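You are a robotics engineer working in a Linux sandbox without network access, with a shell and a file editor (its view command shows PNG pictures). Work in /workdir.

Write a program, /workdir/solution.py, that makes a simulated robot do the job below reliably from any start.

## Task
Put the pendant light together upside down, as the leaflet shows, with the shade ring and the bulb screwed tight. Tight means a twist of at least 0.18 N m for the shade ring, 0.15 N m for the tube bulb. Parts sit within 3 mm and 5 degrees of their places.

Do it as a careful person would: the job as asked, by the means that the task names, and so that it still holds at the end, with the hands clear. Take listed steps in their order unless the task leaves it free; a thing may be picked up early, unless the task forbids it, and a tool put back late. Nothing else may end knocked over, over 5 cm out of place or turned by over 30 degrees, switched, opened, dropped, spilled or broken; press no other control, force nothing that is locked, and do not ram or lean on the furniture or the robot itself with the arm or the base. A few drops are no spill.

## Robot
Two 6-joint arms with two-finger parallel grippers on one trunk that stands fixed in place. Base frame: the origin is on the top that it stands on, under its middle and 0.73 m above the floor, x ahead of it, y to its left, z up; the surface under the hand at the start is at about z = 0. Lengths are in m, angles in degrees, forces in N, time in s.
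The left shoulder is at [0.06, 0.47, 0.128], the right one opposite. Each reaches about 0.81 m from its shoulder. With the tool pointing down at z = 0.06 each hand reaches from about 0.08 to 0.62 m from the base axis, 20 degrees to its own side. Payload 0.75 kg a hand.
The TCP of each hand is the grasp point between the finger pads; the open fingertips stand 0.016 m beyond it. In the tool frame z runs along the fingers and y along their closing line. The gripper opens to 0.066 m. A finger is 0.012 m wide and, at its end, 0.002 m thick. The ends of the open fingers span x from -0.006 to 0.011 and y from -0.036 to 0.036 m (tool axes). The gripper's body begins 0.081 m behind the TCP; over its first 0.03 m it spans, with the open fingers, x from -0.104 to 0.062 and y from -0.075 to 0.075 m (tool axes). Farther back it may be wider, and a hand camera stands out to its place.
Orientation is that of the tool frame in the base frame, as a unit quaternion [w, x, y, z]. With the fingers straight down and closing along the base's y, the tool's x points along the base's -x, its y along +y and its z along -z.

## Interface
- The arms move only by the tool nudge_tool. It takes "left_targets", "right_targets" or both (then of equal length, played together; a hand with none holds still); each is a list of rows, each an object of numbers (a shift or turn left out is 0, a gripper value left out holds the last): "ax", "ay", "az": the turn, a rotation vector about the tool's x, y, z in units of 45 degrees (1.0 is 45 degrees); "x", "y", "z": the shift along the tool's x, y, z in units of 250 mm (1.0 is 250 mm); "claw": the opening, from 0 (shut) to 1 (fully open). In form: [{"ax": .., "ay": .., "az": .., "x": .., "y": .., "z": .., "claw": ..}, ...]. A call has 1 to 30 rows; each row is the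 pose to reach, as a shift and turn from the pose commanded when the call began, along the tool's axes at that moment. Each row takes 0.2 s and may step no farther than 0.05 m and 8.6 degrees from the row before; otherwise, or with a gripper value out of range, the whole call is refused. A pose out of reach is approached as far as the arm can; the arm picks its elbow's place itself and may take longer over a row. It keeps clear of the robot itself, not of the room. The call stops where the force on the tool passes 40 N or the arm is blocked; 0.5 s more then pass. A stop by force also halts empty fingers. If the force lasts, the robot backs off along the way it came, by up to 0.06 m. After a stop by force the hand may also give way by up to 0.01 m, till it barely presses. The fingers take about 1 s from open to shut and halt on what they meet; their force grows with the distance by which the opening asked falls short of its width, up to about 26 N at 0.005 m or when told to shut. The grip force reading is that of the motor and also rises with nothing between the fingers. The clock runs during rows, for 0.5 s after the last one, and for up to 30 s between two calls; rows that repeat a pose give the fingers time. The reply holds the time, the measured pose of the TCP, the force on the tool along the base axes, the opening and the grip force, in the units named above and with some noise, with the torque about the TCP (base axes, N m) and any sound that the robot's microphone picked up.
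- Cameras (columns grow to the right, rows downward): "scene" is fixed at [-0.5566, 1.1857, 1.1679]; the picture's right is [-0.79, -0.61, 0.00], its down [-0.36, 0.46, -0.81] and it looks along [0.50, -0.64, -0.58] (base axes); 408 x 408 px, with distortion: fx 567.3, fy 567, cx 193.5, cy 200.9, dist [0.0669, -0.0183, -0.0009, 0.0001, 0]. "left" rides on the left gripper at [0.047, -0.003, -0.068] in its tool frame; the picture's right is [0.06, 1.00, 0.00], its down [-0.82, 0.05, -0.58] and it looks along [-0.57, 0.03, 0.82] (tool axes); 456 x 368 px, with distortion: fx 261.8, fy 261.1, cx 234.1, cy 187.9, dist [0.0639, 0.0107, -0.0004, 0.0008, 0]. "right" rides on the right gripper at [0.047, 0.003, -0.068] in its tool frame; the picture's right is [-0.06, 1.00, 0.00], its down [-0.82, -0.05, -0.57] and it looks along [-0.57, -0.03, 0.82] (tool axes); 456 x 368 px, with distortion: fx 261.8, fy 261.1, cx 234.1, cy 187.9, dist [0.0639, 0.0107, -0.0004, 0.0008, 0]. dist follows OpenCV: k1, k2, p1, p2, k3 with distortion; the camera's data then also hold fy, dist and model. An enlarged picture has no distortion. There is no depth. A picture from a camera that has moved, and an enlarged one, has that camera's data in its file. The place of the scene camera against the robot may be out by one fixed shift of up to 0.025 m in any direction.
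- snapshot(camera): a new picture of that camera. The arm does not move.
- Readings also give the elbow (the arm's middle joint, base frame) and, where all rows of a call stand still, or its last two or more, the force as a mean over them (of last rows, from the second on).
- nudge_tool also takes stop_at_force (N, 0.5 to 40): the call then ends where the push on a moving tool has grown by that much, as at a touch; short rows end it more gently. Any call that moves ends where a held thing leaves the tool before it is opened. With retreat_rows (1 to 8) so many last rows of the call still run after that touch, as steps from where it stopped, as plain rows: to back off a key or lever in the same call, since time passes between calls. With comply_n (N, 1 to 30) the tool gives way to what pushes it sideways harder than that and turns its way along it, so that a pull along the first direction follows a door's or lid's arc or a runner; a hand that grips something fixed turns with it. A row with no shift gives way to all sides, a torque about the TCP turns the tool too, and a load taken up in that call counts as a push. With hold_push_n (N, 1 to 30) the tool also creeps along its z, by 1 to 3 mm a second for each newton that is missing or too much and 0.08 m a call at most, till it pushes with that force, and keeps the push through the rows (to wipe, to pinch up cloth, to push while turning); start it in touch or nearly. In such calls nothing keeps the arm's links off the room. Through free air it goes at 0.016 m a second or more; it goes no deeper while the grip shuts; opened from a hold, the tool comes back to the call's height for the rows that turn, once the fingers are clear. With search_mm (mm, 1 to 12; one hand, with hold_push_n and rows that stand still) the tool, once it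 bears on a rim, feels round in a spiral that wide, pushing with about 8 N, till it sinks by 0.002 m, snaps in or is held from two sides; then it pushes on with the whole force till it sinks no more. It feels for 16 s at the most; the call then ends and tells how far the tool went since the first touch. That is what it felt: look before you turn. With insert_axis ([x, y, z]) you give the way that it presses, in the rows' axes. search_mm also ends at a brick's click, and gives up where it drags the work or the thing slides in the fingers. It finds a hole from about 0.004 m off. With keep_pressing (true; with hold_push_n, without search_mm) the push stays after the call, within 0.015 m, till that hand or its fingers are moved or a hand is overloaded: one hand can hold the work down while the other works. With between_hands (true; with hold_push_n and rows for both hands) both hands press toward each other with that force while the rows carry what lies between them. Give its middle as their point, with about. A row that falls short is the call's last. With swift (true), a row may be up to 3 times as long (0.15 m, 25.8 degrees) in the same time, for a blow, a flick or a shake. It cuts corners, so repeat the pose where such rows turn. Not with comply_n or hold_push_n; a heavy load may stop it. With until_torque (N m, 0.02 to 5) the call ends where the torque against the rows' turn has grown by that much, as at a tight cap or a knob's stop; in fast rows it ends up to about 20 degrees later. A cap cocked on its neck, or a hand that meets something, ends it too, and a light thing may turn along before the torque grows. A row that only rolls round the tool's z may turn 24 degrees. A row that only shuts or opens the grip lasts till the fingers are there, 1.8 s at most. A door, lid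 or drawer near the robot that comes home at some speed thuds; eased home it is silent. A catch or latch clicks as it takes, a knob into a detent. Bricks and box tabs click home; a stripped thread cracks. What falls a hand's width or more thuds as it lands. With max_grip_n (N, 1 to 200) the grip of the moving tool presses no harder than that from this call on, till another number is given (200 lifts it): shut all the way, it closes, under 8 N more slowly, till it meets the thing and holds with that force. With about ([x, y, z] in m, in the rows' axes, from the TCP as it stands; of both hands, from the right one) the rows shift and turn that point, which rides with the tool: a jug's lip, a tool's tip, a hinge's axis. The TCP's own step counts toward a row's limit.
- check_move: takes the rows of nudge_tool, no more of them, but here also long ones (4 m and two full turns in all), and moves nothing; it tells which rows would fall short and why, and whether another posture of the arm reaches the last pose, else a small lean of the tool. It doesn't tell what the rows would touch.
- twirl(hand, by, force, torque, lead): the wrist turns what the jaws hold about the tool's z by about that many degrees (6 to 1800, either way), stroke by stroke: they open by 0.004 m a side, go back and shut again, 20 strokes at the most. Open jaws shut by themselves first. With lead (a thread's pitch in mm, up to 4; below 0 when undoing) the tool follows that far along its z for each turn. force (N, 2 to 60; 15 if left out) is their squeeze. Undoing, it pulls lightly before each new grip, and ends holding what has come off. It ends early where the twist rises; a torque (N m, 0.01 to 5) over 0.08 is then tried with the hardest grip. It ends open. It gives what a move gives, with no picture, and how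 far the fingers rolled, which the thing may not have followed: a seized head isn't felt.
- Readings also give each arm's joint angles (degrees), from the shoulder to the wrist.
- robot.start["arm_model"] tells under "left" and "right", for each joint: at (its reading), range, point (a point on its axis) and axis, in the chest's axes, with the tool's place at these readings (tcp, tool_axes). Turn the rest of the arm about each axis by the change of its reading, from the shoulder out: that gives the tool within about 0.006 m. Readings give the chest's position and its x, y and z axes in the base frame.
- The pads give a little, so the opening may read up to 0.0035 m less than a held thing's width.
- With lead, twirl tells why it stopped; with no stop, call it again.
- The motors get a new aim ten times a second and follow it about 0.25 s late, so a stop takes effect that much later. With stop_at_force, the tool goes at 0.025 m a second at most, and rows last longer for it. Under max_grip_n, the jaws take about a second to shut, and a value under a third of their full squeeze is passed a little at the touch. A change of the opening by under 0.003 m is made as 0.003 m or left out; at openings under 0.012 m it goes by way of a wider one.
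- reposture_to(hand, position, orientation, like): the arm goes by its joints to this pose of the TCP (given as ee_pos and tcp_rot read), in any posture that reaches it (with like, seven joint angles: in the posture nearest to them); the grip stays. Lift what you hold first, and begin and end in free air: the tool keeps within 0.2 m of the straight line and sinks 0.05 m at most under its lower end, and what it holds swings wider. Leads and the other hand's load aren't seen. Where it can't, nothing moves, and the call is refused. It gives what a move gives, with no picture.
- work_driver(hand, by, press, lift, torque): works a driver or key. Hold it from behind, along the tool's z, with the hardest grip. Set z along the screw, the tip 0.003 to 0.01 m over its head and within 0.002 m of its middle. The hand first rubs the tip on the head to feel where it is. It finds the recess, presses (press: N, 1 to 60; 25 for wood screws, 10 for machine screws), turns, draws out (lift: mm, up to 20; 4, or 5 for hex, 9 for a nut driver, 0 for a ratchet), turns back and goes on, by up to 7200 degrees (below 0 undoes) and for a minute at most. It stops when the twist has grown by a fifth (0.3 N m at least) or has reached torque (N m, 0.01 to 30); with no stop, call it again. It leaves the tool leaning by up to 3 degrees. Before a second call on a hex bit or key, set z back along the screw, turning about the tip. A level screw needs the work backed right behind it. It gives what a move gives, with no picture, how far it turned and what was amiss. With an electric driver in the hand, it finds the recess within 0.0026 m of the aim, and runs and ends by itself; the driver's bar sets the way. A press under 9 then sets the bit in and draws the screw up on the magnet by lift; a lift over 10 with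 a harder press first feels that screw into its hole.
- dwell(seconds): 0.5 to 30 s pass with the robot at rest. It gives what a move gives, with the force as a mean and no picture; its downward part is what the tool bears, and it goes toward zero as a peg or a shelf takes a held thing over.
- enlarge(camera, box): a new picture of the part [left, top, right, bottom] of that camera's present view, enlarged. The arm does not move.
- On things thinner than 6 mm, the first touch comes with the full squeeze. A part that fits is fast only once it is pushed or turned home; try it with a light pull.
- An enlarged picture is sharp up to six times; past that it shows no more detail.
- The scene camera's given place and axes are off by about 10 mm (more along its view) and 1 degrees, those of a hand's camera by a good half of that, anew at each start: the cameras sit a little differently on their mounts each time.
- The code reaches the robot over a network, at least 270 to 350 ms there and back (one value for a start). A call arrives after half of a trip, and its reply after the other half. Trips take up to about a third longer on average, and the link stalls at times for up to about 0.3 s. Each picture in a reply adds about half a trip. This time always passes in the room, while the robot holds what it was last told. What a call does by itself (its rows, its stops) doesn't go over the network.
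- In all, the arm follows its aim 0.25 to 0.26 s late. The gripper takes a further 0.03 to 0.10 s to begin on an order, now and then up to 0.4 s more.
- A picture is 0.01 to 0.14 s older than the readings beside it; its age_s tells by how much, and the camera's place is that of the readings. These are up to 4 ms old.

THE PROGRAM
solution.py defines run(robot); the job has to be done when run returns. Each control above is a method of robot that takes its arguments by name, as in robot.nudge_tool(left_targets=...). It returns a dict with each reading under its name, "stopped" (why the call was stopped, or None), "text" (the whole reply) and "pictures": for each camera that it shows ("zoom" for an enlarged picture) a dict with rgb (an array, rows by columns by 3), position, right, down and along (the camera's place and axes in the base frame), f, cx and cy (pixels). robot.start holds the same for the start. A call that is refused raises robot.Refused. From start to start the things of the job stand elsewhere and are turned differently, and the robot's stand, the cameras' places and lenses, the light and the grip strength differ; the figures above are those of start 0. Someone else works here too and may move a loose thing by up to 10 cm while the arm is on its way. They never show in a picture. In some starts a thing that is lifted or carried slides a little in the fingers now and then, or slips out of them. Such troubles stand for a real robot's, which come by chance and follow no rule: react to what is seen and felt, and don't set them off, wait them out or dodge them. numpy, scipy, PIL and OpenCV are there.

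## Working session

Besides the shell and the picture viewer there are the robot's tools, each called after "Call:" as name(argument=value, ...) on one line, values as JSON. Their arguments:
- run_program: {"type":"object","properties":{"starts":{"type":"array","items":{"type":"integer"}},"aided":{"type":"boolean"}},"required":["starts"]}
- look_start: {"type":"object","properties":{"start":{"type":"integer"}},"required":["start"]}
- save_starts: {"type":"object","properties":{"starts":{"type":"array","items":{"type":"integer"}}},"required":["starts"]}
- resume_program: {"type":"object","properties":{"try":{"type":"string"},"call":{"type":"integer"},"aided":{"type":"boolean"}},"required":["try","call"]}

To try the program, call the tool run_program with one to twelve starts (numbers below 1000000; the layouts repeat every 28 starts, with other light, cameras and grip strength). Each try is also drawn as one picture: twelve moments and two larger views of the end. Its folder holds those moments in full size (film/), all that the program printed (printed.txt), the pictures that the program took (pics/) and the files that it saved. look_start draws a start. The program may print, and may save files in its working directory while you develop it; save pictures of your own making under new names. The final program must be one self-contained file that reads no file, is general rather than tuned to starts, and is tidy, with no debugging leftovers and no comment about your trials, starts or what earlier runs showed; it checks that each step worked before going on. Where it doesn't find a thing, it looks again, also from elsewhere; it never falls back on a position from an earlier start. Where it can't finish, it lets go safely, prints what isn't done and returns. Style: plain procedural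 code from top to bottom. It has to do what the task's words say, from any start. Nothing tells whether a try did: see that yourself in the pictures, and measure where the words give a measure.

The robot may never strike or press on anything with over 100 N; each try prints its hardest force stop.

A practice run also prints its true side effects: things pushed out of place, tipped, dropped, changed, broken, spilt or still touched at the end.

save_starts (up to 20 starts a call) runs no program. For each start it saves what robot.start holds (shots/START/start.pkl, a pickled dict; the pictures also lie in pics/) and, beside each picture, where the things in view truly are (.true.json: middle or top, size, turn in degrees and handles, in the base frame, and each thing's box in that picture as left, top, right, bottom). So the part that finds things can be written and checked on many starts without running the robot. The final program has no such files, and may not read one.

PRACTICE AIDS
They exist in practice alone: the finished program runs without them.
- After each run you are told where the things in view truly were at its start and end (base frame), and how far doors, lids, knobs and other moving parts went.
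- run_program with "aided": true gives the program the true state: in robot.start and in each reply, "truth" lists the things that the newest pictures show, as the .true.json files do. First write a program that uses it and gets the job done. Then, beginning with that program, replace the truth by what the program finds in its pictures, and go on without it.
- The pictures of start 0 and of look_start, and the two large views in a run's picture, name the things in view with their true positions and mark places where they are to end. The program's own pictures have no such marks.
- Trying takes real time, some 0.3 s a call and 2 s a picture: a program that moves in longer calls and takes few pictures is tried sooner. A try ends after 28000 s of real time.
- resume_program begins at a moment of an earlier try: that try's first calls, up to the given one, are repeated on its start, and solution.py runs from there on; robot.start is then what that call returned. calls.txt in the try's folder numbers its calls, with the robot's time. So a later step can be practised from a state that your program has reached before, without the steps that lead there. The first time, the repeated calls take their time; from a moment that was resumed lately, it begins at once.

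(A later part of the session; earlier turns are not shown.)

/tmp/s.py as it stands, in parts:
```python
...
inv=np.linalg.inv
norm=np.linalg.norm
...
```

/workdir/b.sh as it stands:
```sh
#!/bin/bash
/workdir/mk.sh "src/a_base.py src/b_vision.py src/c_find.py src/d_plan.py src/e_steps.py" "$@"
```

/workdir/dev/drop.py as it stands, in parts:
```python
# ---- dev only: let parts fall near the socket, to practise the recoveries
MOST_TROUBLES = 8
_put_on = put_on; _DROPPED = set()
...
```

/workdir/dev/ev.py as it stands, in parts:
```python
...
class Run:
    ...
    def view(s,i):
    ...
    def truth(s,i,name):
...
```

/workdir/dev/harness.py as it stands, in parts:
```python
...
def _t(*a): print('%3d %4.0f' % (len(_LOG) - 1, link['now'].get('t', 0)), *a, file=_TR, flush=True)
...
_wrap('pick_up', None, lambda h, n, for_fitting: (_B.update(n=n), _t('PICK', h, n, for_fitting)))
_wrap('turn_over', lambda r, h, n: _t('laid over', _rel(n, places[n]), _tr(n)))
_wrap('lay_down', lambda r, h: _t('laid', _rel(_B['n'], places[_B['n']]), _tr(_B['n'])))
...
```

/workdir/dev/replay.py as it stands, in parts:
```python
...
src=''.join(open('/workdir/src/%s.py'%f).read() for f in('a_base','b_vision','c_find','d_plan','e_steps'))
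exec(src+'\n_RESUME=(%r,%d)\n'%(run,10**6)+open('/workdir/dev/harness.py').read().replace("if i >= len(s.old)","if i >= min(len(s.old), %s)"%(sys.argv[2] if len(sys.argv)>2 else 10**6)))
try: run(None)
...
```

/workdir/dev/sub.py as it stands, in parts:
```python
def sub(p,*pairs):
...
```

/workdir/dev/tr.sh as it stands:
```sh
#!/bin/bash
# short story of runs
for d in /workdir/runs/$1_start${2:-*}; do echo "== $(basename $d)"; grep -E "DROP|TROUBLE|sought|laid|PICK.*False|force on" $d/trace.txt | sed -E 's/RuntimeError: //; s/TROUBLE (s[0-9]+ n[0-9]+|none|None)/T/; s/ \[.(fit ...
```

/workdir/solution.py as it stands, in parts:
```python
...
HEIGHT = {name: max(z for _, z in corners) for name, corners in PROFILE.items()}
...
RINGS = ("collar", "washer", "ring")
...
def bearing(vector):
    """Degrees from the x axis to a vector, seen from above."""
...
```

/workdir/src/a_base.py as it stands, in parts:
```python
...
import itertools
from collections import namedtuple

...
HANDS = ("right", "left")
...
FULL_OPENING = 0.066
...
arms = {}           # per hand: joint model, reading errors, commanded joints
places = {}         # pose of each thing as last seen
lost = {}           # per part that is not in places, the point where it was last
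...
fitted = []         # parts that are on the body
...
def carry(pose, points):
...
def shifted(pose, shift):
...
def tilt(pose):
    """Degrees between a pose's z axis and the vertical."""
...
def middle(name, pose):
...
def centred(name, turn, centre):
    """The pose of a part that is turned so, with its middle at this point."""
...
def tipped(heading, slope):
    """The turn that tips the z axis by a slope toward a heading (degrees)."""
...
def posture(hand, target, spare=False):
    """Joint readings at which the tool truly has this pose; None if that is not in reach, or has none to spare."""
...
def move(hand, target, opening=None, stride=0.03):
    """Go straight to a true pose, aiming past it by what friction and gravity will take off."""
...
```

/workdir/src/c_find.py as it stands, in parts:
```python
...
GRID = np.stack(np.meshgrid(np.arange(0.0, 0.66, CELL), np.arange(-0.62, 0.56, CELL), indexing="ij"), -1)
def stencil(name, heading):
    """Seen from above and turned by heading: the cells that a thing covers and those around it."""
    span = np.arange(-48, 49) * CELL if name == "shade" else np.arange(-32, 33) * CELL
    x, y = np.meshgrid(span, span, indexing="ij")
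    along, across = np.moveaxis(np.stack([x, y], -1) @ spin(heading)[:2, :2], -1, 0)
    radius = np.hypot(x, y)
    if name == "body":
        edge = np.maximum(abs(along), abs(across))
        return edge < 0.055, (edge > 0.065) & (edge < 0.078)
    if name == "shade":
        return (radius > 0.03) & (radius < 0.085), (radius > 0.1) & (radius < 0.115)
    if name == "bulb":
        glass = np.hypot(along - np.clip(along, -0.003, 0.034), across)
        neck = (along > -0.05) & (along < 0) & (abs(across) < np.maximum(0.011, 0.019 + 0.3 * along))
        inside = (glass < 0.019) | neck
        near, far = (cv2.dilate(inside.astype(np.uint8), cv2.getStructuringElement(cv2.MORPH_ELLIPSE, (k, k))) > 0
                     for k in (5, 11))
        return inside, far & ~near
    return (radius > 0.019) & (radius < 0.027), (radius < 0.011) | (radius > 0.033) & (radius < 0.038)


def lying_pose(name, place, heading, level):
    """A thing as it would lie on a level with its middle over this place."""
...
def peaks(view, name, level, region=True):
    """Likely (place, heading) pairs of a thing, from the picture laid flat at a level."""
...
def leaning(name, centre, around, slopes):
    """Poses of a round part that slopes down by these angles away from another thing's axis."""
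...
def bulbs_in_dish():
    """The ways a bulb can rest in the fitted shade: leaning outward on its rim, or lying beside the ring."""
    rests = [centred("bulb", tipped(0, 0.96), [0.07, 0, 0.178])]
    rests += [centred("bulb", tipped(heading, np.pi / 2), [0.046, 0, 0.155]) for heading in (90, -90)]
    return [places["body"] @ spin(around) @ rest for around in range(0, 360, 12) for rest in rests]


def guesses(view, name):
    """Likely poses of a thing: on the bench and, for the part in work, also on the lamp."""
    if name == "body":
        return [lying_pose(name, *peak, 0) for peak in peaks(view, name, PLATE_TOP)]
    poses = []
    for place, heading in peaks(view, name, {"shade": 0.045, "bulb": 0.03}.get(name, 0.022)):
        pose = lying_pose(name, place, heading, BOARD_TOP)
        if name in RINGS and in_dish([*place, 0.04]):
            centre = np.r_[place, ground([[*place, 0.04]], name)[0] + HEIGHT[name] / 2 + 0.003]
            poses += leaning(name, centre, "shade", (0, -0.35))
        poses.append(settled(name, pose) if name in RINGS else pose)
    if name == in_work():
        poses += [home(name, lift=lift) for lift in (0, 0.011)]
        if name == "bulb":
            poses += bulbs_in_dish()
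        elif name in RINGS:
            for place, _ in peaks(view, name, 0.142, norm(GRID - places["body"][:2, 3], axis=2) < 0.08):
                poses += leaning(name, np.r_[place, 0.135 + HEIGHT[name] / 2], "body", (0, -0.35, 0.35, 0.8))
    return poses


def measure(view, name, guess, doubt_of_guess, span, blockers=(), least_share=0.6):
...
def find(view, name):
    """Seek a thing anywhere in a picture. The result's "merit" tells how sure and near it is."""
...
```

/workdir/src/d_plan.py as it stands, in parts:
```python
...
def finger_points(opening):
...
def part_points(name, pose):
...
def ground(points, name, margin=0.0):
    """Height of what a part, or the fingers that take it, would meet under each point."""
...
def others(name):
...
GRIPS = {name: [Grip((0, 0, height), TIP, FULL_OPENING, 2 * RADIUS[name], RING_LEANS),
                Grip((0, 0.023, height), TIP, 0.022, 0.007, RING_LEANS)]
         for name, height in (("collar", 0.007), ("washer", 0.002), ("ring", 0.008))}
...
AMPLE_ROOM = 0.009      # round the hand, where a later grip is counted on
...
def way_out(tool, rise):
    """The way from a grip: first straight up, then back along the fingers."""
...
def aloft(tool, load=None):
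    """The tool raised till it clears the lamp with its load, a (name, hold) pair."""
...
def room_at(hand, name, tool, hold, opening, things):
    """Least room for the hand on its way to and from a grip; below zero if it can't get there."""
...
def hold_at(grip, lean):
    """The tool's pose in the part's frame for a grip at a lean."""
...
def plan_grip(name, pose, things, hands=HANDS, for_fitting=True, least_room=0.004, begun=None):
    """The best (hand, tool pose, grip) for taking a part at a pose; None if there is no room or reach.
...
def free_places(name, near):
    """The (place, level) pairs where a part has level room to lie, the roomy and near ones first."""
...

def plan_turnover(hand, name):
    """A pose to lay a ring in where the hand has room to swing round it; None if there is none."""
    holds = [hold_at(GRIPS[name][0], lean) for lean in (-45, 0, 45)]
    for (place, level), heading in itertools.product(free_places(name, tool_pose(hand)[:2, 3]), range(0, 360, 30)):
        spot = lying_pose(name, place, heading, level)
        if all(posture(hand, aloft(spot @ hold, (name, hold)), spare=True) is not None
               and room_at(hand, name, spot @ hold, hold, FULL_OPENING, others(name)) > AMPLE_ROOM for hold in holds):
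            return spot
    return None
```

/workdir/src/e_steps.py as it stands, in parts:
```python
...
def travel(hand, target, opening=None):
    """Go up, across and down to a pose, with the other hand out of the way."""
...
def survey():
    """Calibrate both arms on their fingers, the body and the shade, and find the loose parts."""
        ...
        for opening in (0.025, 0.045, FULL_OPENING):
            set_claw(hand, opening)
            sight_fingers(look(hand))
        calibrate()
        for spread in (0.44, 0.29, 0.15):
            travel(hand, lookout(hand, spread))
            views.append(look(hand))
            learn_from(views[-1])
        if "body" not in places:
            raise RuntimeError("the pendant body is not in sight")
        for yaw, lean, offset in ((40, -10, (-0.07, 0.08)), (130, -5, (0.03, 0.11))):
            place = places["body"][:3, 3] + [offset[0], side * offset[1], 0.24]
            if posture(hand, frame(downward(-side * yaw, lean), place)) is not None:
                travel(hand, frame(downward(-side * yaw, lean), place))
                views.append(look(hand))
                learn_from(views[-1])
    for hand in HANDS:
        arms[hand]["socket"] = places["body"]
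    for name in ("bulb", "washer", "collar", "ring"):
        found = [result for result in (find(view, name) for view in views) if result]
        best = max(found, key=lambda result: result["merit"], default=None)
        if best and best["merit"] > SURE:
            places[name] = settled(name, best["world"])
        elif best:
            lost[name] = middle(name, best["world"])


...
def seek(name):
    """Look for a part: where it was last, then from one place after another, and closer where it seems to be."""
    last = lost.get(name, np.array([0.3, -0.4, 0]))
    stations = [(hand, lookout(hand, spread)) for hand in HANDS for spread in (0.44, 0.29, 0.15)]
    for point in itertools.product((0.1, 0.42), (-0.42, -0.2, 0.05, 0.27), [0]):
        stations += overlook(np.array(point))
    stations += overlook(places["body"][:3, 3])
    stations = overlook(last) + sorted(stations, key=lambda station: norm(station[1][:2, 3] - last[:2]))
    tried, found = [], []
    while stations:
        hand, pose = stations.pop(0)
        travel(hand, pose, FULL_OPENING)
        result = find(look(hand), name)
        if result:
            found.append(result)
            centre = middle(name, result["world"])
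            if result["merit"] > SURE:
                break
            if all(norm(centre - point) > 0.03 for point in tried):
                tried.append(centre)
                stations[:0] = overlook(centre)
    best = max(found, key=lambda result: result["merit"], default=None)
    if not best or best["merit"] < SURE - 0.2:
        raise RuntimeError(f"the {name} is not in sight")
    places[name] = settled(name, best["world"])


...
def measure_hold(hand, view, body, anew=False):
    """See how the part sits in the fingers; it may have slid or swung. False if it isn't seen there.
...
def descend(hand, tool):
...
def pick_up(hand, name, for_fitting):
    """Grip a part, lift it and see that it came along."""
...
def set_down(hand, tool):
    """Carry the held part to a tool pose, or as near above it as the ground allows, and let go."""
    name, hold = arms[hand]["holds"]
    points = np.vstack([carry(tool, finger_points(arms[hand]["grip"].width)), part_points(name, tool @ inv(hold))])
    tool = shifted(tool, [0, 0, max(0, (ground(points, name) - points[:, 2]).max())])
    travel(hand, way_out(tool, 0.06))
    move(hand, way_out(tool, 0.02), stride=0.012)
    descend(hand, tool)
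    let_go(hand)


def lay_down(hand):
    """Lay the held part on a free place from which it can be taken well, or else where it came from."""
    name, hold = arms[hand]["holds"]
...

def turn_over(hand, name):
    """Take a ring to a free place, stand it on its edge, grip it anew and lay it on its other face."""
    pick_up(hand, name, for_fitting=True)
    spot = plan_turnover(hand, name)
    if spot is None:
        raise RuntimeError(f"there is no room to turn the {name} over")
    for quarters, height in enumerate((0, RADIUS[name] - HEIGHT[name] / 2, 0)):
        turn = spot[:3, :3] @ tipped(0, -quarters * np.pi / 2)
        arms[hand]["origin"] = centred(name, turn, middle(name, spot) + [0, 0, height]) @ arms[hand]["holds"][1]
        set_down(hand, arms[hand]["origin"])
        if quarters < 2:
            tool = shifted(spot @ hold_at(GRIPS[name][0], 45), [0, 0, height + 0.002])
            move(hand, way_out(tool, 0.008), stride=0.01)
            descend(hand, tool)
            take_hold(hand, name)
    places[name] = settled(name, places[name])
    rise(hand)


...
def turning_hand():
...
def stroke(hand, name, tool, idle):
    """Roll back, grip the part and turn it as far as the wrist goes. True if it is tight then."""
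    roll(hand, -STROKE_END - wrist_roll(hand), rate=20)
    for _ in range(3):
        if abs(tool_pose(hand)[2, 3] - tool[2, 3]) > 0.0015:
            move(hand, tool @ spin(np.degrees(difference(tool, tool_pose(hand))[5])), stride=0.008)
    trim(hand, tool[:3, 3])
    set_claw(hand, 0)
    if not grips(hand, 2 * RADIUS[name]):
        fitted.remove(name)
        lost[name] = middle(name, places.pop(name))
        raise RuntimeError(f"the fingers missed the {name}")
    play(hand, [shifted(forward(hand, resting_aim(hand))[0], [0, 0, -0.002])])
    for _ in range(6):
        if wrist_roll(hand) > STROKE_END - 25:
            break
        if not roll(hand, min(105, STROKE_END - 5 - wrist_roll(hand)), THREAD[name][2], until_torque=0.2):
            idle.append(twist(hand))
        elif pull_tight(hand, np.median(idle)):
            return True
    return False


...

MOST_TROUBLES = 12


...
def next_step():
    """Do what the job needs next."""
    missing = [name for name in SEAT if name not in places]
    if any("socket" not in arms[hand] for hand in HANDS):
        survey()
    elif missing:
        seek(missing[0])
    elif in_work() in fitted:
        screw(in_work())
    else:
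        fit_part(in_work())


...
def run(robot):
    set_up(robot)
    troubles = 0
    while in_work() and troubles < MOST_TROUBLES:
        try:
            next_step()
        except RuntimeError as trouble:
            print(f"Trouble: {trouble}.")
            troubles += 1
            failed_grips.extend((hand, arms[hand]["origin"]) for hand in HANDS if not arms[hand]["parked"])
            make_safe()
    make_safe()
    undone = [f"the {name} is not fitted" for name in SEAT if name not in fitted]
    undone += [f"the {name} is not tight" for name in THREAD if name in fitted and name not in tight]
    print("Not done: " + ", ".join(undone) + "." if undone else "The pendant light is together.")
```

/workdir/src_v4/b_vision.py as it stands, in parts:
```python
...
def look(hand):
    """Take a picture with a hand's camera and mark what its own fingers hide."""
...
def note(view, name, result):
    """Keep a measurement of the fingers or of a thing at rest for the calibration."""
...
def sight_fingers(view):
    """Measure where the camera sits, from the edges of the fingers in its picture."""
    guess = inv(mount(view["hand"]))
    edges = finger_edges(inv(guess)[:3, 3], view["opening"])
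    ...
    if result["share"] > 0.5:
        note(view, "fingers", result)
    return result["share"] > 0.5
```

View /workdir/pics/m.png

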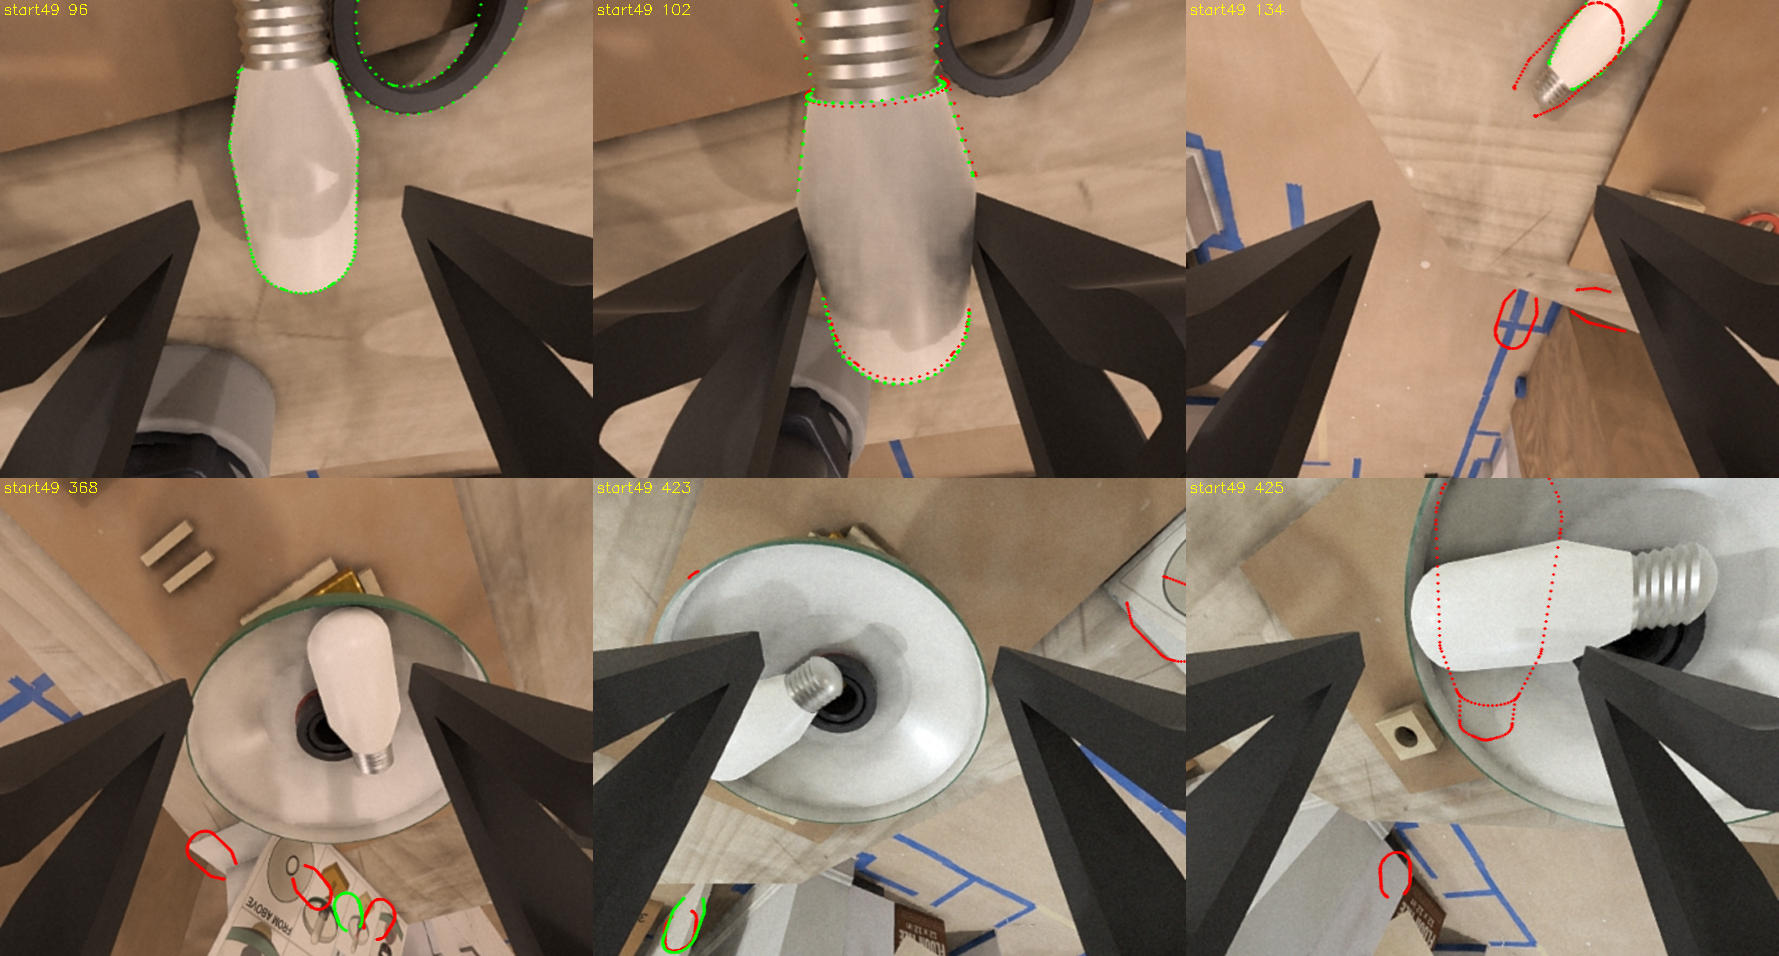

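```bash
cd /workdir; cat > /tmp/e.py <<'EOF'
exec(open('dev/sub.py').read())
sub('c_find.py',
('''leaning outward on its rim, or lying beside the ring."""''','''leaning on its rim, or lying beside or across the ring."""'''),
('''    rests += [centred("bulb", tipped(heading, np.pi / 2), [0.046, 0, 0.155]) for heading in (90, -90)]
''','''    rests += [centred("bulb", tipped(heading, np.pi / 2), [0.046, 0, 0.155]) for heading in (90, -90)]
    rests += [centred("bulb", tipped(heading, np.pi / 2), [0.04, 0, 0.164]) for heading in (0, 25, -25)]
'''))
sub('e_steps.py',
('''    name, hold = arms[hand]["holds"]
    points = np.vstack([carry(tool, finger_points(arms[hand]["grip"].width)), part_points(name, tool @ inv(hold))])
    tool = shifted(tool, [0, 0, max(0, (ground(points, name) - points[:, 2]).max())])
    travel(hand, way_out(tool, 0.06))
    move(hand, way_out(tool, 0.02), stride=0.012)
    descend(hand, tool)
''','''    travel(hand, way_out(tool, 0.06))
    measure_hold(hand, look(hand), places["body"])
    name, hold = arms[hand]["holds"]
    points = np.vstack([carry(tool, finger_points(arms[hand]["grip"].width)), part_points(name, tool @ inv(hold))])
    tool = shifted(tool, [0, 0, max(0, (ground(points, name) - points[:, 2]).max())])
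    move(hand, way_out(tool, 0.02), stride=0.012)
    move(hand, tool, stride=0.004)
'''),
('''    pick_up(hand, name, for_fitting=True)
    spot = plan_turnover(hand, name)
    if spot is None:
        raise RuntimeError(f"there is no room to turn the {name} over")
''','''    spot = plan_turnover(hand, name)
    if spot is None:
        raise RuntimeError(f"there is no room to turn the {name} over")
    pick_up(hand, name, for_fitting=True)
'''),
('''        fitted.remove(name)
        turn_over(hand, name)
''','''        fitted.remove("ring")
        fitted.remove("washer")     # to be checked again: it might come along
        turn_over(hand, name)
'''),
('''    if any("socket" not in arms[hand] for hand in HANDS):
        survey()
''','''    loaded = [hand for hand in HANDS if arms[hand]["holds"]]
    if any("socket" not in arms[hand] for hand in HANDS):
        survey()
    elif loaded:
        lay_down(loaded[0])
'''))
sub('d_plan.py',('''        if all(posture(hand, aloft(spot @ hold, (name, hold)), spare=True) is not None
               and room_at(hand, name, spot @ hold, hold, FULL_OPENING, others(name)) > AMPLE_ROOM for hold in holds):
''','''        if all(room_at(hand, name, spot @ hold, hold, FULL_OPENING, others(name)) > AMPLE_ROOM for hold in holds):
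'''))
EOF
python3 /tmp/e.py; cat > /tmp/t.py <<'EOF'
exec(open('/workdir/dev/ev.py').read().split("if __name__")[0])
R=Run('034_start49'); ks=[k for k in R.looks if k>364]; t=np.array(R.truth(ks[2],'bulb')['centre'])
for k in ks[:4]+[423,425]:
    v=R.view(k); t0=time.time(); r=find(v,'bulb')
    print(k,'%.1fs'%(time.time()-t0),r and ('merit %.2f s%.2f n%d'%(r['merit'],r['share'],r['count']),(middle('bulb',r['world'])-t)*1000,round(tilt(r['world']))))
R=Run('034_start46'); v=R.view(355); b0=places['body'].copy(); P=dict(places)
for x in (.215,.265,.315):
    for y in (-.06,-.01,.04):
        d=np.array([x,y,0])-b0[:3,3]
        for n in P: places[n]=shifted(P[n],d)
        out=[]
        for h in HANDS:
            t0=time.time(); s=plan_turnover(h,'ring'); out.append((h==turning_hand(),None if s is None else (s[:2,3]*1000).round().tolist(),round(time.time()-t0)))
        print(x,y,out)
EOF
python3 /tmp/t.py
```

```text
368 11.0s ('merit 0.80 s0.91 n159', array([-1. , -2.4,  2.7]), 88)
371 11.2s ('merit 0.87 s0.96 n149', array([-0.2,  1.7, -0.5]), 85)
374 10.4s ('merit 0.71 s0.89 n125', array([-0.8, -4.8,  3.6]), 88)
377 10.7s ('merit 0.74 s0.84 n89', array([-0.4, -0. , -5.6]), 85)
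423 11.1s ('merit 0.85 s0.95 n124', array([-0.2, -0.5, -2.3]), 85)
425 10.3s None
0.215 -0.06 [(True, None, 2), (False, [260.0, 370.0], 0)]
0.215 -0.01 [(True, None, 4), (False, [110.0, 245.0], 2)]
0.215 0.04 [(False, [260.0, -380.0], 2), (True, [110.0, 295.0], 2)]
0.265 -0.06 [(True, None, 2), (False, [260.0, 370.0], 0)]
0.265 -0.01 [(True, None, 4), (False, [210.0, 245.0], 2)]
0.265 0.04 [(False, [260.0, -380.0], 3), (True, [210.0, 295.0], 1)]
0.315 -0.06 [(True, None, 5), (False, [260.0, 370.0], 0)]
0.315 -0.01 [(True, None, 7), (False, [210.0, 345.0], 1)]
0.315 0.04 [(False, [135.0, -305.0], 3), (True, [260.0, 295.0], 0)]
```

```bash
cd /workdir; cat > /tmp/e.py <<'EOF'
exec(open('dev/sub.py').read())
s=open('src/d_plan.py').read()
s=s[:s.index('def plan_turnover')]+'''def plan_turnover(name):
    """A (hand, pose) for laying a ring where the hand has room to swing round it; None if there is none."""
    holds = [hold_at(GRIPS[name][0], lean) for lean in (-45, 0, 45)]
    for place, level in free_places(name, places["body"][:2, 3]):
        for hand, heading in itertools.product(HANDS, range(0, 360, 30)):
            spot = lying_pose(name, place, heading, level)
            if all(room_at(hand, name, spot @ hold, hold, FULL_OPENING, others(name)) > AMPLE_ROOM for hold in holds):
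                return hand, spot
    return None
'''
open('src/d_plan.py','w').write(s)
sub('e_steps.py',
('def turn_over(hand, name):','def turn_over(name):'),
('''    spot = plan_turnover(hand, name)
    if spot is None:
        raise RuntimeError(f"there is no room to turn the {name} over")
''','''    plan = plan_turnover(name)
    if plan is None:
        raise RuntimeError(f"there is no room to turn the {name} over")
    hand, spot = plan
'''),
('turn_over(hand, name)','turn_over(name)'))
sub('c_find.py',
('''        if name == "bulb":
            poses += bulbs_in_dish()
        elif name in RINGS:
            for place, _ in peaks(view, name, 0.142, norm(GRID - places["body"][:2, 3], axis=2) < 0.08):
                poses += leaning(name, np.r_[place, 0.135 + HEIGHT[name] / 2], "body", (0, -0.35, 0.35, 0.8))
''','''        if name in RINGS:
            for place, _ in peaks(view, name, 0.142, norm(GRID - places["body"][:2, 3], axis=2) < 0.08):
                poses += leaning(name, np.r_[place, 0.135 + HEIGHT[name] / 2], "body", (0, -0.35, 0.35, 0.8))
        elif name == "bulb" and (name not in places or places[name][2, 3] > 0.1):
            poses += bulbs_in_dish()
'''))
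sub('/workdir/dev/harness.py',("lambda r, h, n: _t('laid over'","lambda r, n: _t('laid over'"))
EOF
python3 /tmp/e.py; cat > /tmp/t.py <<'EOF'
exec(open('/workdir/dev/ev.py').read().split("if __name__")[0])
R=Run('034_start46'); v=R.view(355); b0=places['body'].copy(); P=dict(places)
for x in (.215,.265,.315):
    for y in (-.06,-.01,.04):
        d=np.array([x,y,0])-b0[:3,3]
        for n in P: places[n]=shifted(P[n],d)
        t0=time.time(); h,s=plan_turnover('ring'); print(x,y,h,(s[:2,3]*1000).round().tolist(),round(bearing(s[:,0])),round(time.time()-t0),plan_grip('ring',places['ring'],others('ring'),[h]) is not None)
EOF
python3 /tmp/t.py; ./b.sh; echo "_DROPS=('ring','bulb');_SEED=0;_FAR=0.11" >> solution.py; cat dev/drop.py >> solution.py; sed -i 's/^MOST_TROUBLES = 8/MOST_TROUBLES = 6/' solution.py; python3 -m py_compile solution.py
```

```text
0.215 -0.06 left [110.0, 170.0] 180 4 True
0.215 -0.01 left [110.0, 195.0] 30 3 True
0.215 0.04 left [110.0, 195.0] 30 1 True
0.265 -0.06 left [160.0, 145.0] 180 3 True
0.265 -0.01 left [160.0, 195.0] 180 3 True
0.265 0.04 left [160.0, 245.0] 30 3 True
0.315 -0.06 left [210.0, 145.0] 60 4 True
0.315 -0.01 left [210.0, 195.0] 60 4 True
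0.315 0.04 left [210.0, 245.0] 30 3 True
```

Call:
run_program(starts=[46,49,53], aided=true)

```text
start 46: the program ran to its end; ended at 1303 s after 609 calls; force stops 0; side effects: none; picture: runs/035_start46/film.png
truly, at the start (base frame, m): brass collar middle [0.423, -0.375, 0.006], turned -30.0 degrees; enamel shade middle [0.354, 0.173, 0.034], turned -90.0 degrees; fibre washer middle [0.375, -0.15, 0.022], turned -90.0 degrees; shade ring middle [0.243, -0.137, 0.019], turned -171.0 degrees; tube bulb middle [0.463, -0.144, 0.034], turned 166.0 degrees; pendant body middle [0.315, -0.01, 0.077], turned -90.0 degrees; light kit board middle [0.315, -0.01, 0.017], turned -90.0 degrees; leaflet middle [0.568, 0.37, 0.133], turned -90.0 degrees
truly, at the end (base frame, m): brass collar middle [0.315, -0.011, 0.118], turned 54.0 degrees; enamel shade middle [0.315, -0.01, 0.145], turned -89.0 degrees; fibre washer middle [0.315, -0.011, 0.129], turned 168.0 degrees; shade ring middle [0.315, -0.011, 0.138], turned -110.0 degrees; tube bulb middle [0.315, -0.011, 0.176], turned -45.0 degrees; leaflet middle [0.568, 0.37, 0.133], turned -90.0 degrees
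Trouble: the shade is no longer there.
Trouble: the ring has slipped out of the fingers.
Trouble: the ring is not both tight and home.
Trouble: the bulb has slipped out of the fingers.
The pendant light is together.

start 49: the program ran to its end; ended at 1004 s after 497 calls; force stops 0; side effects: none; picture: runs/035_start49/film.png
truly, at the start (base frame, m): brass collar middle [0.299, -0.092, 0.018], turned -175.0 degrees; enamel shade middle [0.328, 0.246, 0.034], turned -112.0 degrees; fibre washer middle [0.375, -0.1, 0.022], turned -90.0 degrees; shade ring middle [0.172, -0.149, 0.019], turned 119.0 degrees; tube bulb middle [0.141, -0.103, 0.025], turned -93.0 degrees; pendant body middle [0.315, 0.04, 0.077], turned -90.0 degrees; light kit board middle [0.315, 0.04, 0.017], turned -90.0 degrees; leaflet middle [0.568, 0.42, 0.133], turned -90.0 degrees
truly, at the end (base frame, m): enamel shade middle [0.314, 0.041, 0.145], turned -177.0 degrees; fibre washer middle [0.316, 0.039, 0.129], turned 179.0 degrees; shade ring middle [0.315, 0.04, 0.138], turned 115.0 degrees; tube bulb middle [0.315, 0.04, 0.176], turned 105.0 degrees; leaflet middle [0.568, 0.42, 0.133], turned -90.0 degrees
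Trouble: the shade has slipped out of the fingers.
Trouble: the washer has slipped out of the fingers.
Trouble: the ring has slipped out of the fingers.
Trouble: the bulb has slipped out of the fingers.
The pendant light is together.

start 53: the program ran to its end; ended at 893 s after 417 calls; force stops 0; side effects: none; picture: runs/035_start53/film.png
truly, at the start (base frame, m): brass collar middle [0.453, -0.17, 0.018], turned -85.0 degrees; enamel shade middle [0.337, 0.254, 0.034], turned 175.0 degrees; fibre washer middle [0.375, -0.1, 0.022], turned -90.0 degrees; shade ring middle [0.196, -0.096, 0.019], turned -65.0 degrees; tube bulb middle [0.408, -0.3, 0.023], turned -28.0 degrees; pendant body middle [0.315, 0.04, 0.077], turned -90.0 degrees; light kit board middle [0.315, 0.04, 0.017], turned -90.0 degrees; leaflet middle [0.57, 0.424, 0.133], turned -91.0 degrees
truly, at the end (base frame, m): enamel shade middle [0.314, 0.041, 0.145], turned 148.0 degrees; fibre washer middle [0.316, 0.04, 0.129], turned 151.0 degrees; shade ring middle [0.315, 0.04, 0.138], turned -82.0 degrees; tube bulb middle [0.315, 0.04, 0.176], turned 14.0 degrees; leaflet middle [0.57, 0.424, 0.133], turned -91.0 degrees
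Trouble: the ring has slipped out of the fingers.
Trouble: the bulb has slipped out of the fingers.
Trouble: the fingers missed the bulb.
The pendant light is together.
```

```bash
cd /workdir; dev/tr.sh 035 '*' 22; ./b.sh; echo "_DROPS=('collar','shade');_SEED=1;_FAR=0.16" >> solution.py; cat dev/drop.py >> solution.py; sed -i 's/^MOST_TROUBLES = 8/MOST_TROUBLES = 5/' solution.py; cat >> solution.py <<'EOF'
_in_work = in_work
def in_work(): return None if 'washer' in fitted else _in_work()
EOF
python3 -m py_compile solution.py
```

```text
== 035_start46
35 PICK right bulb False
56 laid [ -57.8 -244.3 34.9] t90 true [ -59 -239 34] t90
108 T the shade is no longer there
121 sought shade [-42.5 190.5 32.2] t0 true [-44 189 34] t0
217 DROP ring [-54.5 -92.3 0. ] true [ -69 -114 19] t180
217 T the ring has slipped out of the fingers
221 sought ring [ -69.1 -116.5 28.5] t0 true [ -69 -114 19] t180
375 laid over [-107.1 205.4 21.6] t0 true [-106 203 19] t0
375 T the ring is not both tight and home
498 DROP bulb [ -29.8 -104.2 0. ] true [ -12 -133 34] t90
498 T the bulb has slipped out of the fingers
502 sought bulb [ -12.4 -134.7 34.9] t85 true [ -12 -133 34] t90
502 PICK right bulb False
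526 laid [ -82.9 -193.5 33.7] t90 true [ -81 -195 34] t90
== 035_start49
73 PICK right bulb False
93 laid [ -55. -394.5 22.1] t90 true [ -56 -396 21] t90
112 T the shade has slipped out of the fingers
117 sought shade [ 15.9 231.9 32.6] t0 true [ 14 230 34] t0
174 T the washer has slipped out of the fingers
178 sought washer [ 73.7 -144.6 20.5] t11 true [ 74 -144 21] t15
246 DROP ring [-47.6 -63.3 0. ] true [-30 -44 144] t23
246 T the ring has slipped out of the fingers
275 sought ring [-31.6 -44.5 143.2] t25 true [-30 -44 144] t23
376 DROP bulb [-12.4 -74.8 0. ] true [-23 -42 155] t94
376 T the bulb has slipped out of the fingers
380 sought bulb [-24.1 -42.7 157.5] t89 true [-23 -42 155] t94
380 PICK left bulb False
401 laid [-55.7 204.2 32.9] t90 true [-56 201 33] t90
== 035_start53
176 DROP ring [-52.7 -59.9 0. ] true [-31 -38 142] t19
176 T the ring has slipped out of the fingers
180 sought ring [-32.7 -40.2 147.3] t18 true [-31 -38 142] t19
288 DROP bulb [ 6.1 -23.7 0. ] true [ 12 44 154] t93
288 T the bulb has slipped out of the fingers
292 sought bulb [ 12.4 45.8 156. ] t88 true [ 12 44 154] t93
292 PICK left bulb False
302 T the fingers missed the bulb
305 PICK right bulb False
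323 laid [ -78.6 -191.7 33.5] t90 true [ -77 -191 33] t90
```

Call:
run_program(starts=[55,56,58,60,63,64], aided=true)

```text
start 55: the program ran to its end; ended at 392 s after 240 calls; force stops 0; side effects: none; picture: runs/036_start55/film.png
truly, at the start (base frame, m): brass collar middle [0.181, -0.009, 0.018], turned -39.0 degrees; enamel shade middle [0.254, 0.25, 0.034], turned 77.0 degrees; fibre washer middle [0.375, -0.1, 0.022], turned -90.0 degrees; shade ring middle [0.277, -0.296, 0.013], turned -94.0 degrees; tube bulb middle [0.235, -0.086, 0.034], turned 158.0 degrees; pendant body middle [0.315, 0.04, 0.077], turned -90.0 degrees; light kit board middle [0.315, 0.04, 0.017], turned -90.0 degrees
truly, at the end (base frame, m): brass collar middle [0.316, 0.038, 0.118], turned 36.0 degrees; enamel shade middle [0.316, 0.04, 0.146], turned -83.0 degrees; fibre washer middle [0.316, 0.038, 0.129], turned -176.0 degrees; shade ring middle [0.277, -0.296, 0.013], turned -94.0 degrees; tube bulb middle [0.233, -0.156, 0.034], turned -59.0 degrees; leaflet middle [0.568, 0.42, 0.133], turned -90.0 degrees
Trouble: the collar has slipped out of the fingers.
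Trouble: the shade has slipped out of the fingers.
Not done: the ring is not fitted, the bulb is not fitted.

start 56: the program ran to its end; ended at 412 s after 244 calls; force stops 0; side effects: none; picture: runs/036_start56/film.png
truly, at the start (base frame, m): brass collar middle [0.272, -0.264, 0.018], turned 95.0 degrees; enamel shade middle [0.287, 0.24, 0.034], turned 14.0 degrees; fibre washer middle [0.325, -0.15, 0.022], turned -90.0 degrees; shade ring middle [0.414, -0.275, 0.019], turned 67.0 degrees; tube bulb middle [0.408, -0.18, 0.034], turned 105.0 degrees; pendant body middle [0.265, -0.01, 0.077], turned -90.0 degrees; light kit board middle [0.265, -0.01, 0.017], turned -90.0 degrees; leaflet middle [0.518, 0.37, 0.133], turned -90.0 degrees
truly, at the end (base frame, m): enamel shade middle [0.265, -0.009, 0.146], turned -99.0 degrees; fibre washer middle [0.266, -0.011, 0.129], turned -115.0 degrees; shade ring middle [0.414, -0.275, 0.019], turned 67.0 degrees; tube bulb middle [0.18, -0.174, 0.034], turned 127.0 degrees; leaflet middle [0.518, 0.37, 0.133], turned -90.0 degrees
Trouble: the collar has slipped out of the fingers.
Trouble: the shade is no longer there.
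Trouble: the shade has slipped out of the fingers.
Not done: the ring is not fitted, the bulb is not fitted.

start 58: the program ran to its end; ended at 445 s after 266 calls; force stops 0; side effects: none; picture: runs/036_start58/film.png
truly, at the start (base frame, m): brass collar middle [0.189, -0.159, 0.018], turned -102.0 degrees; enamel shade middle [0.292, 0.27, 0.034], turned -109.0 degrees; fibre washer middle [0.375, -0.15, 0.022], turned -90.0 degrees; shade ring middle [0.297, -0.285, 0.019], turned -103.0 degrees; tube bulb middle [0.178, -0.066, 0.034], turned 136.0 degrees; pendant body middle [0.315, -0.01, 0.077], turned -90.0 degrees; light kit board middle [0.315, -0.01, 0.017], turned -90.0 degrees
truly, at the end (base frame, m): enamel shade middle [0.314, -0.01, 0.146], turned 169.0 degrees; fibre washer middle [0.313, -0.011, 0.129], turned -136.0 degrees; shade ring middle [0.297, -0.285, 0.019], turned -103.0 degrees; tube bulb middle [0.107, 0.325, 0.021], turned 140.0 degrees; leaflet middle [0.568, 0.37, 0.133], turned -90.0 degrees
Trouble: the collar has slipped out of the fingers.
Trouble: the shade has slipped out of the fingers.
Not done: the ring is not fitted, the bulb is not fitted.

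start 60: the program ran to its end; ended at 430 s after 254 calls; force stops 0; side effects: none; picture: runs/036_start60/film.png
truly, at the start (base frame, m): brass collar middle [0.248, 0.157, 0.018], turned -1.0 degrees; enamel shade middle [0.341, 0.329, 0.034], turned -170.0 degrees; fibre washer middle [0.375, -0.1, 0.022], turned -90.0 degrees; shade ring middle [0.184, 0.057, 0.019], turned -83.0 degrees; tube bulb middle [0.172, -0.17, 0.033], turned 44.0 degrees; pendant body middle [0.315, 0.04, 0.077], turned -90.0 degrees; light kit board middle [0.315, 0.04, 0.017], turned -90.0 degrees; leaflet middle [0.568, 0.42, 0.133], turned -90.0 degrees
truly, at the end (base frame, m): brass collar middle [0.316, 0.039, 0.118], turned 148.0 degrees; enamel shade middle [0.314, 0.039, 0.146], turned -38.0 degrees; fibre washer middle [0.314, 0.04, 0.129], turned -175.0 degrees; shade ring middle [0.184, 0.057, 0.019], turned -83.0 degrees; tube bulb middle [0.237, -0.156, 0.034], turned 120.0 degrees; leaflet middle [0.568, 0.42, 0.133], turned -90.0 degrees
Trouble: the collar has slipped out of the fingers.
Trouble: the shade has slipped out of the fingers.
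Trouble: the shade has slipped out of the fingers.
Not done: the ring is not fitted, the bulb is not fitted.

start 63: the program ran to its end; ended at 428 s after 243 calls; force stops 0; side effects: none; picture: runs/036_start63/film.png
truly, at the start (base frame, m): brass collar middle [0.31, -0.314, 0.018], turned -173.0 degrees; enamel shade middle [0.198, 0.236, 0.034], turned 115.0 degrees; fibre washer middle [0.325, -0.15, 0.022], turned -90.0 degrees; shade ring middle [0.214, -0.143, 0.019], turned -39.0 degrees; tube bulb middle [0.274, -0.225, 0.034], turned -109.0 degrees; leaflet middle [0.518, 0.37, 0.133], turned -90.0 degrees
truly, at the end (base frame, m): brass collar middle [0.264, -0.011, 0.118], turned 151.0 degrees; enamel shade middle [0.265, -0.011, 0.146], turned 109.0 degrees; fibre washer middle [0.265, -0.011, 0.129], turned 96.0 degrees; shade ring middle [0.214, -0.143, 0.019], turned -39.0 degrees; tube bulb middle [0.279, -0.382, 0.021], turned -129.0 degrees; leaflet middle [0.518, 0.37, 0.133], turned -90.0 degrees
Trouble: the collar has slipped out of the fingers.
Trouble: the bulb is no longer there.
Trouble: the shade has slipped out of the fingers.
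Not done: the ring is not fitted, the bulb is not fitted.

start 64: the program ran to its end; ended at 422 s after 241 calls; force stops 0; side effects: none; picture: runs/036_start64/film.png
truly, at the start (base frame, m): brass collar middle [0.214, 0.092, 0.018], turned -91.0 degrees; enamel shade middle [0.328, 0.274, 0.034], turned 74.0 degrees; fibre washer middle [0.375, -0.15, 0.022], turned -90.0 degrees; shade ring middle [0.176, -0.116, 0.019], turned -56.0 degrees; tube bulb middle [0.171, -0.225, 0.034], turned -108.0 degrees; pendant body middle [0.315, -0.01, 0.077], turned -90.0 degrees; light kit board middle [0.315, -0.01, 0.017], turned -90.0 degrees; leaflet middle [0.568, 0.37, 0.133], turned -90.0 degrees
truly, at the end (base frame, m): enamel shade middle [0.314, -0.009, 0.146], turned 38.0 degrees; fibre washer middle [0.315, -0.01, 0.129], turned 135.0 degrees; shade ring middle [0.176, -0.116, 0.019], turned -56.0 degrees; tube bulb middle [0.259, -0.379, 0.022], turned 53.0 degrees; leaflet middle [0.568, 0.37, 0.133], turned -90.0 degrees
Trouble: the collar has slipped out of the fingers.
Trouble: the shade has slipped out of the fingers.
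Not done: the ring is not fitted, the bulb is not fitted.
```

```bash
cd /workdir; cat > /tmp/e.py <<'EOF'
exec(open('dev/sub.py').read())
sub('a_base.py',('from collections import namedtuple','from collections import Counter, namedtuple'))
sub('b_vision.py',('''        note(view, "fingers", result)
    return result["share"] > 0.5
''','''        note(view, "fingers", result)
'''))
sub('e_steps.py',
('''        fitted.remove("ring")
        fitted.remove("washer")     # to be checked again: it might come along
        turn_over(name)
''','''        fitted.remove(name)
        turn_over(name)
        fitted.remove("washer")     # it may have come along, so it is checked again
'''),
('''        if "body" not in places:
            raise RuntimeError("the pendant body is not in sight")
        for yaw, lean, offset in ((40, -10, (-0.07, 0.08)), (130, -5, (0.03, 0.11))):
''','''        for yaw, lean, offset in ((40, -10, (-0.07, 0.08)), (130, -5, (0.03, 0.11))) if "body" in places else ():
'''),
('''    for hand in HANDS:
        arms[hand]["socket"] = places["body"]
''','''    if {seen["hand"] for seen in sightings if seen["name"] == "body"} != set(HANDS):
        raise RuntimeError("the pendant body is not in sight of both hands")
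    for hand in HANDS:
        arms[hand]["socket"] = places["body"]
'''),
('''    last = lost.get(name, np.array([0.3, -0.4, 0]))
''','''    last = lost.get(name, places["body"][:3, 3])
'''),
('''MOST_TROUBLES = 12
''','''MOST_TROUBLES = 10     # per part
'''),
('''    troubles = 0
    while in_work() and troubles < MOST_TROUBLES:''','''    troubles = Counter()
    while in_work() and troubles[in_work()] < MOST_TROUBLES:'''),
('''            troubles += 1
''','''            troubles[in_work()] += 1
'''))
EOF
python3 /tmp/e.py; cat src/[a-e]_*.py > /tmp/all.py; awk 'length>120{print FILENAME": "FNR": "$0}' src/*.py; python3 - <<'EOF'
import ast,re
src=open('/tmp/all.py').read(); T=ast.parse(src)
names=[n.name for n in T.body if isinstance(n,ast.FunctionDef)]+[t.id for n in T.body if isinstance(n,ast.Assign) for t in n.targets if isinstance(t,ast.Name)]
used=[n.id for n in ast.walk(T) if isinstance(n,ast.Name) and isinstance(n.ctx,ast.Load)]
print('unused',[n for n in names if n not in used]); print('dups',[n for n in set(names) if names.count(n)>1])
top=set(names)
for f in T.body:
    if isinstance(f,ast.FunctionDef):
        st={n.id for n in ast.walk(f) if isinstance(n,ast.Name) and isinstance(n.ctx,ast.Store)}|{a.arg for n in ast.walk(f) if isinstance(n,ast.arguments) for a in n.args}
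        ld={n.id for n in ast.walk(f) if isinstance(n,ast.Name) and isinstance(n.ctx,ast.Load)}
        if st-ld-{'_'}: print(f.name,'unused local',st-ld-{'_'})
        if st&top: print(f.name,'shadows',st&top)
print('no doc',[f.name for f in T.body if isinstance(f,ast.FunctionDef) and not ast.get_docstring(f)])
EOF
```

```text
src/c_find.py: 40:     share, total = (cv2.filter2D(image, -1, kernel, borderType=cv2.BORDER_CONSTANT) for image in (shown, shown * values))
src/c_find.py: 140:             result = measure(view, name, guess, doubt(0.012, 0.012, 4, 5), 0.012, hiding(name) if name == "shade" else ())
unused ['run']
dups []
finger_edges shadows {'lower'}
fit shadows {'doubt'}
backed shadows {'rise'}
way_out shadows {'rise'}
room_at shadows {'rise'}
grip_choices shadows {'rise'}
check_seat shadows {'facing'}
no doc ['ring_profile', 'frame', 'rotation', 'rotation_vector', 'motion', 'carry', 'shifted', 'spin', 'middle', 'unit', 'call', 'reading', 'read_pose', 'set_up', 'held_pose', 'lose_hold', 'set_claw', 'sigmoid', 'sample', 'camera_pose', 'body_edges', 'shade_edges', 'doubt', 'quality', 'box_points', 'finger_points', 'part_points', 'box_distance', 'profile_distance', 'in_dish', 'others', 'lean_of', 'other_hand', 'park', 'descend', 'let_go', 'is_home', 'roll', 'turning_hand', 'fit_part', 'run']
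```

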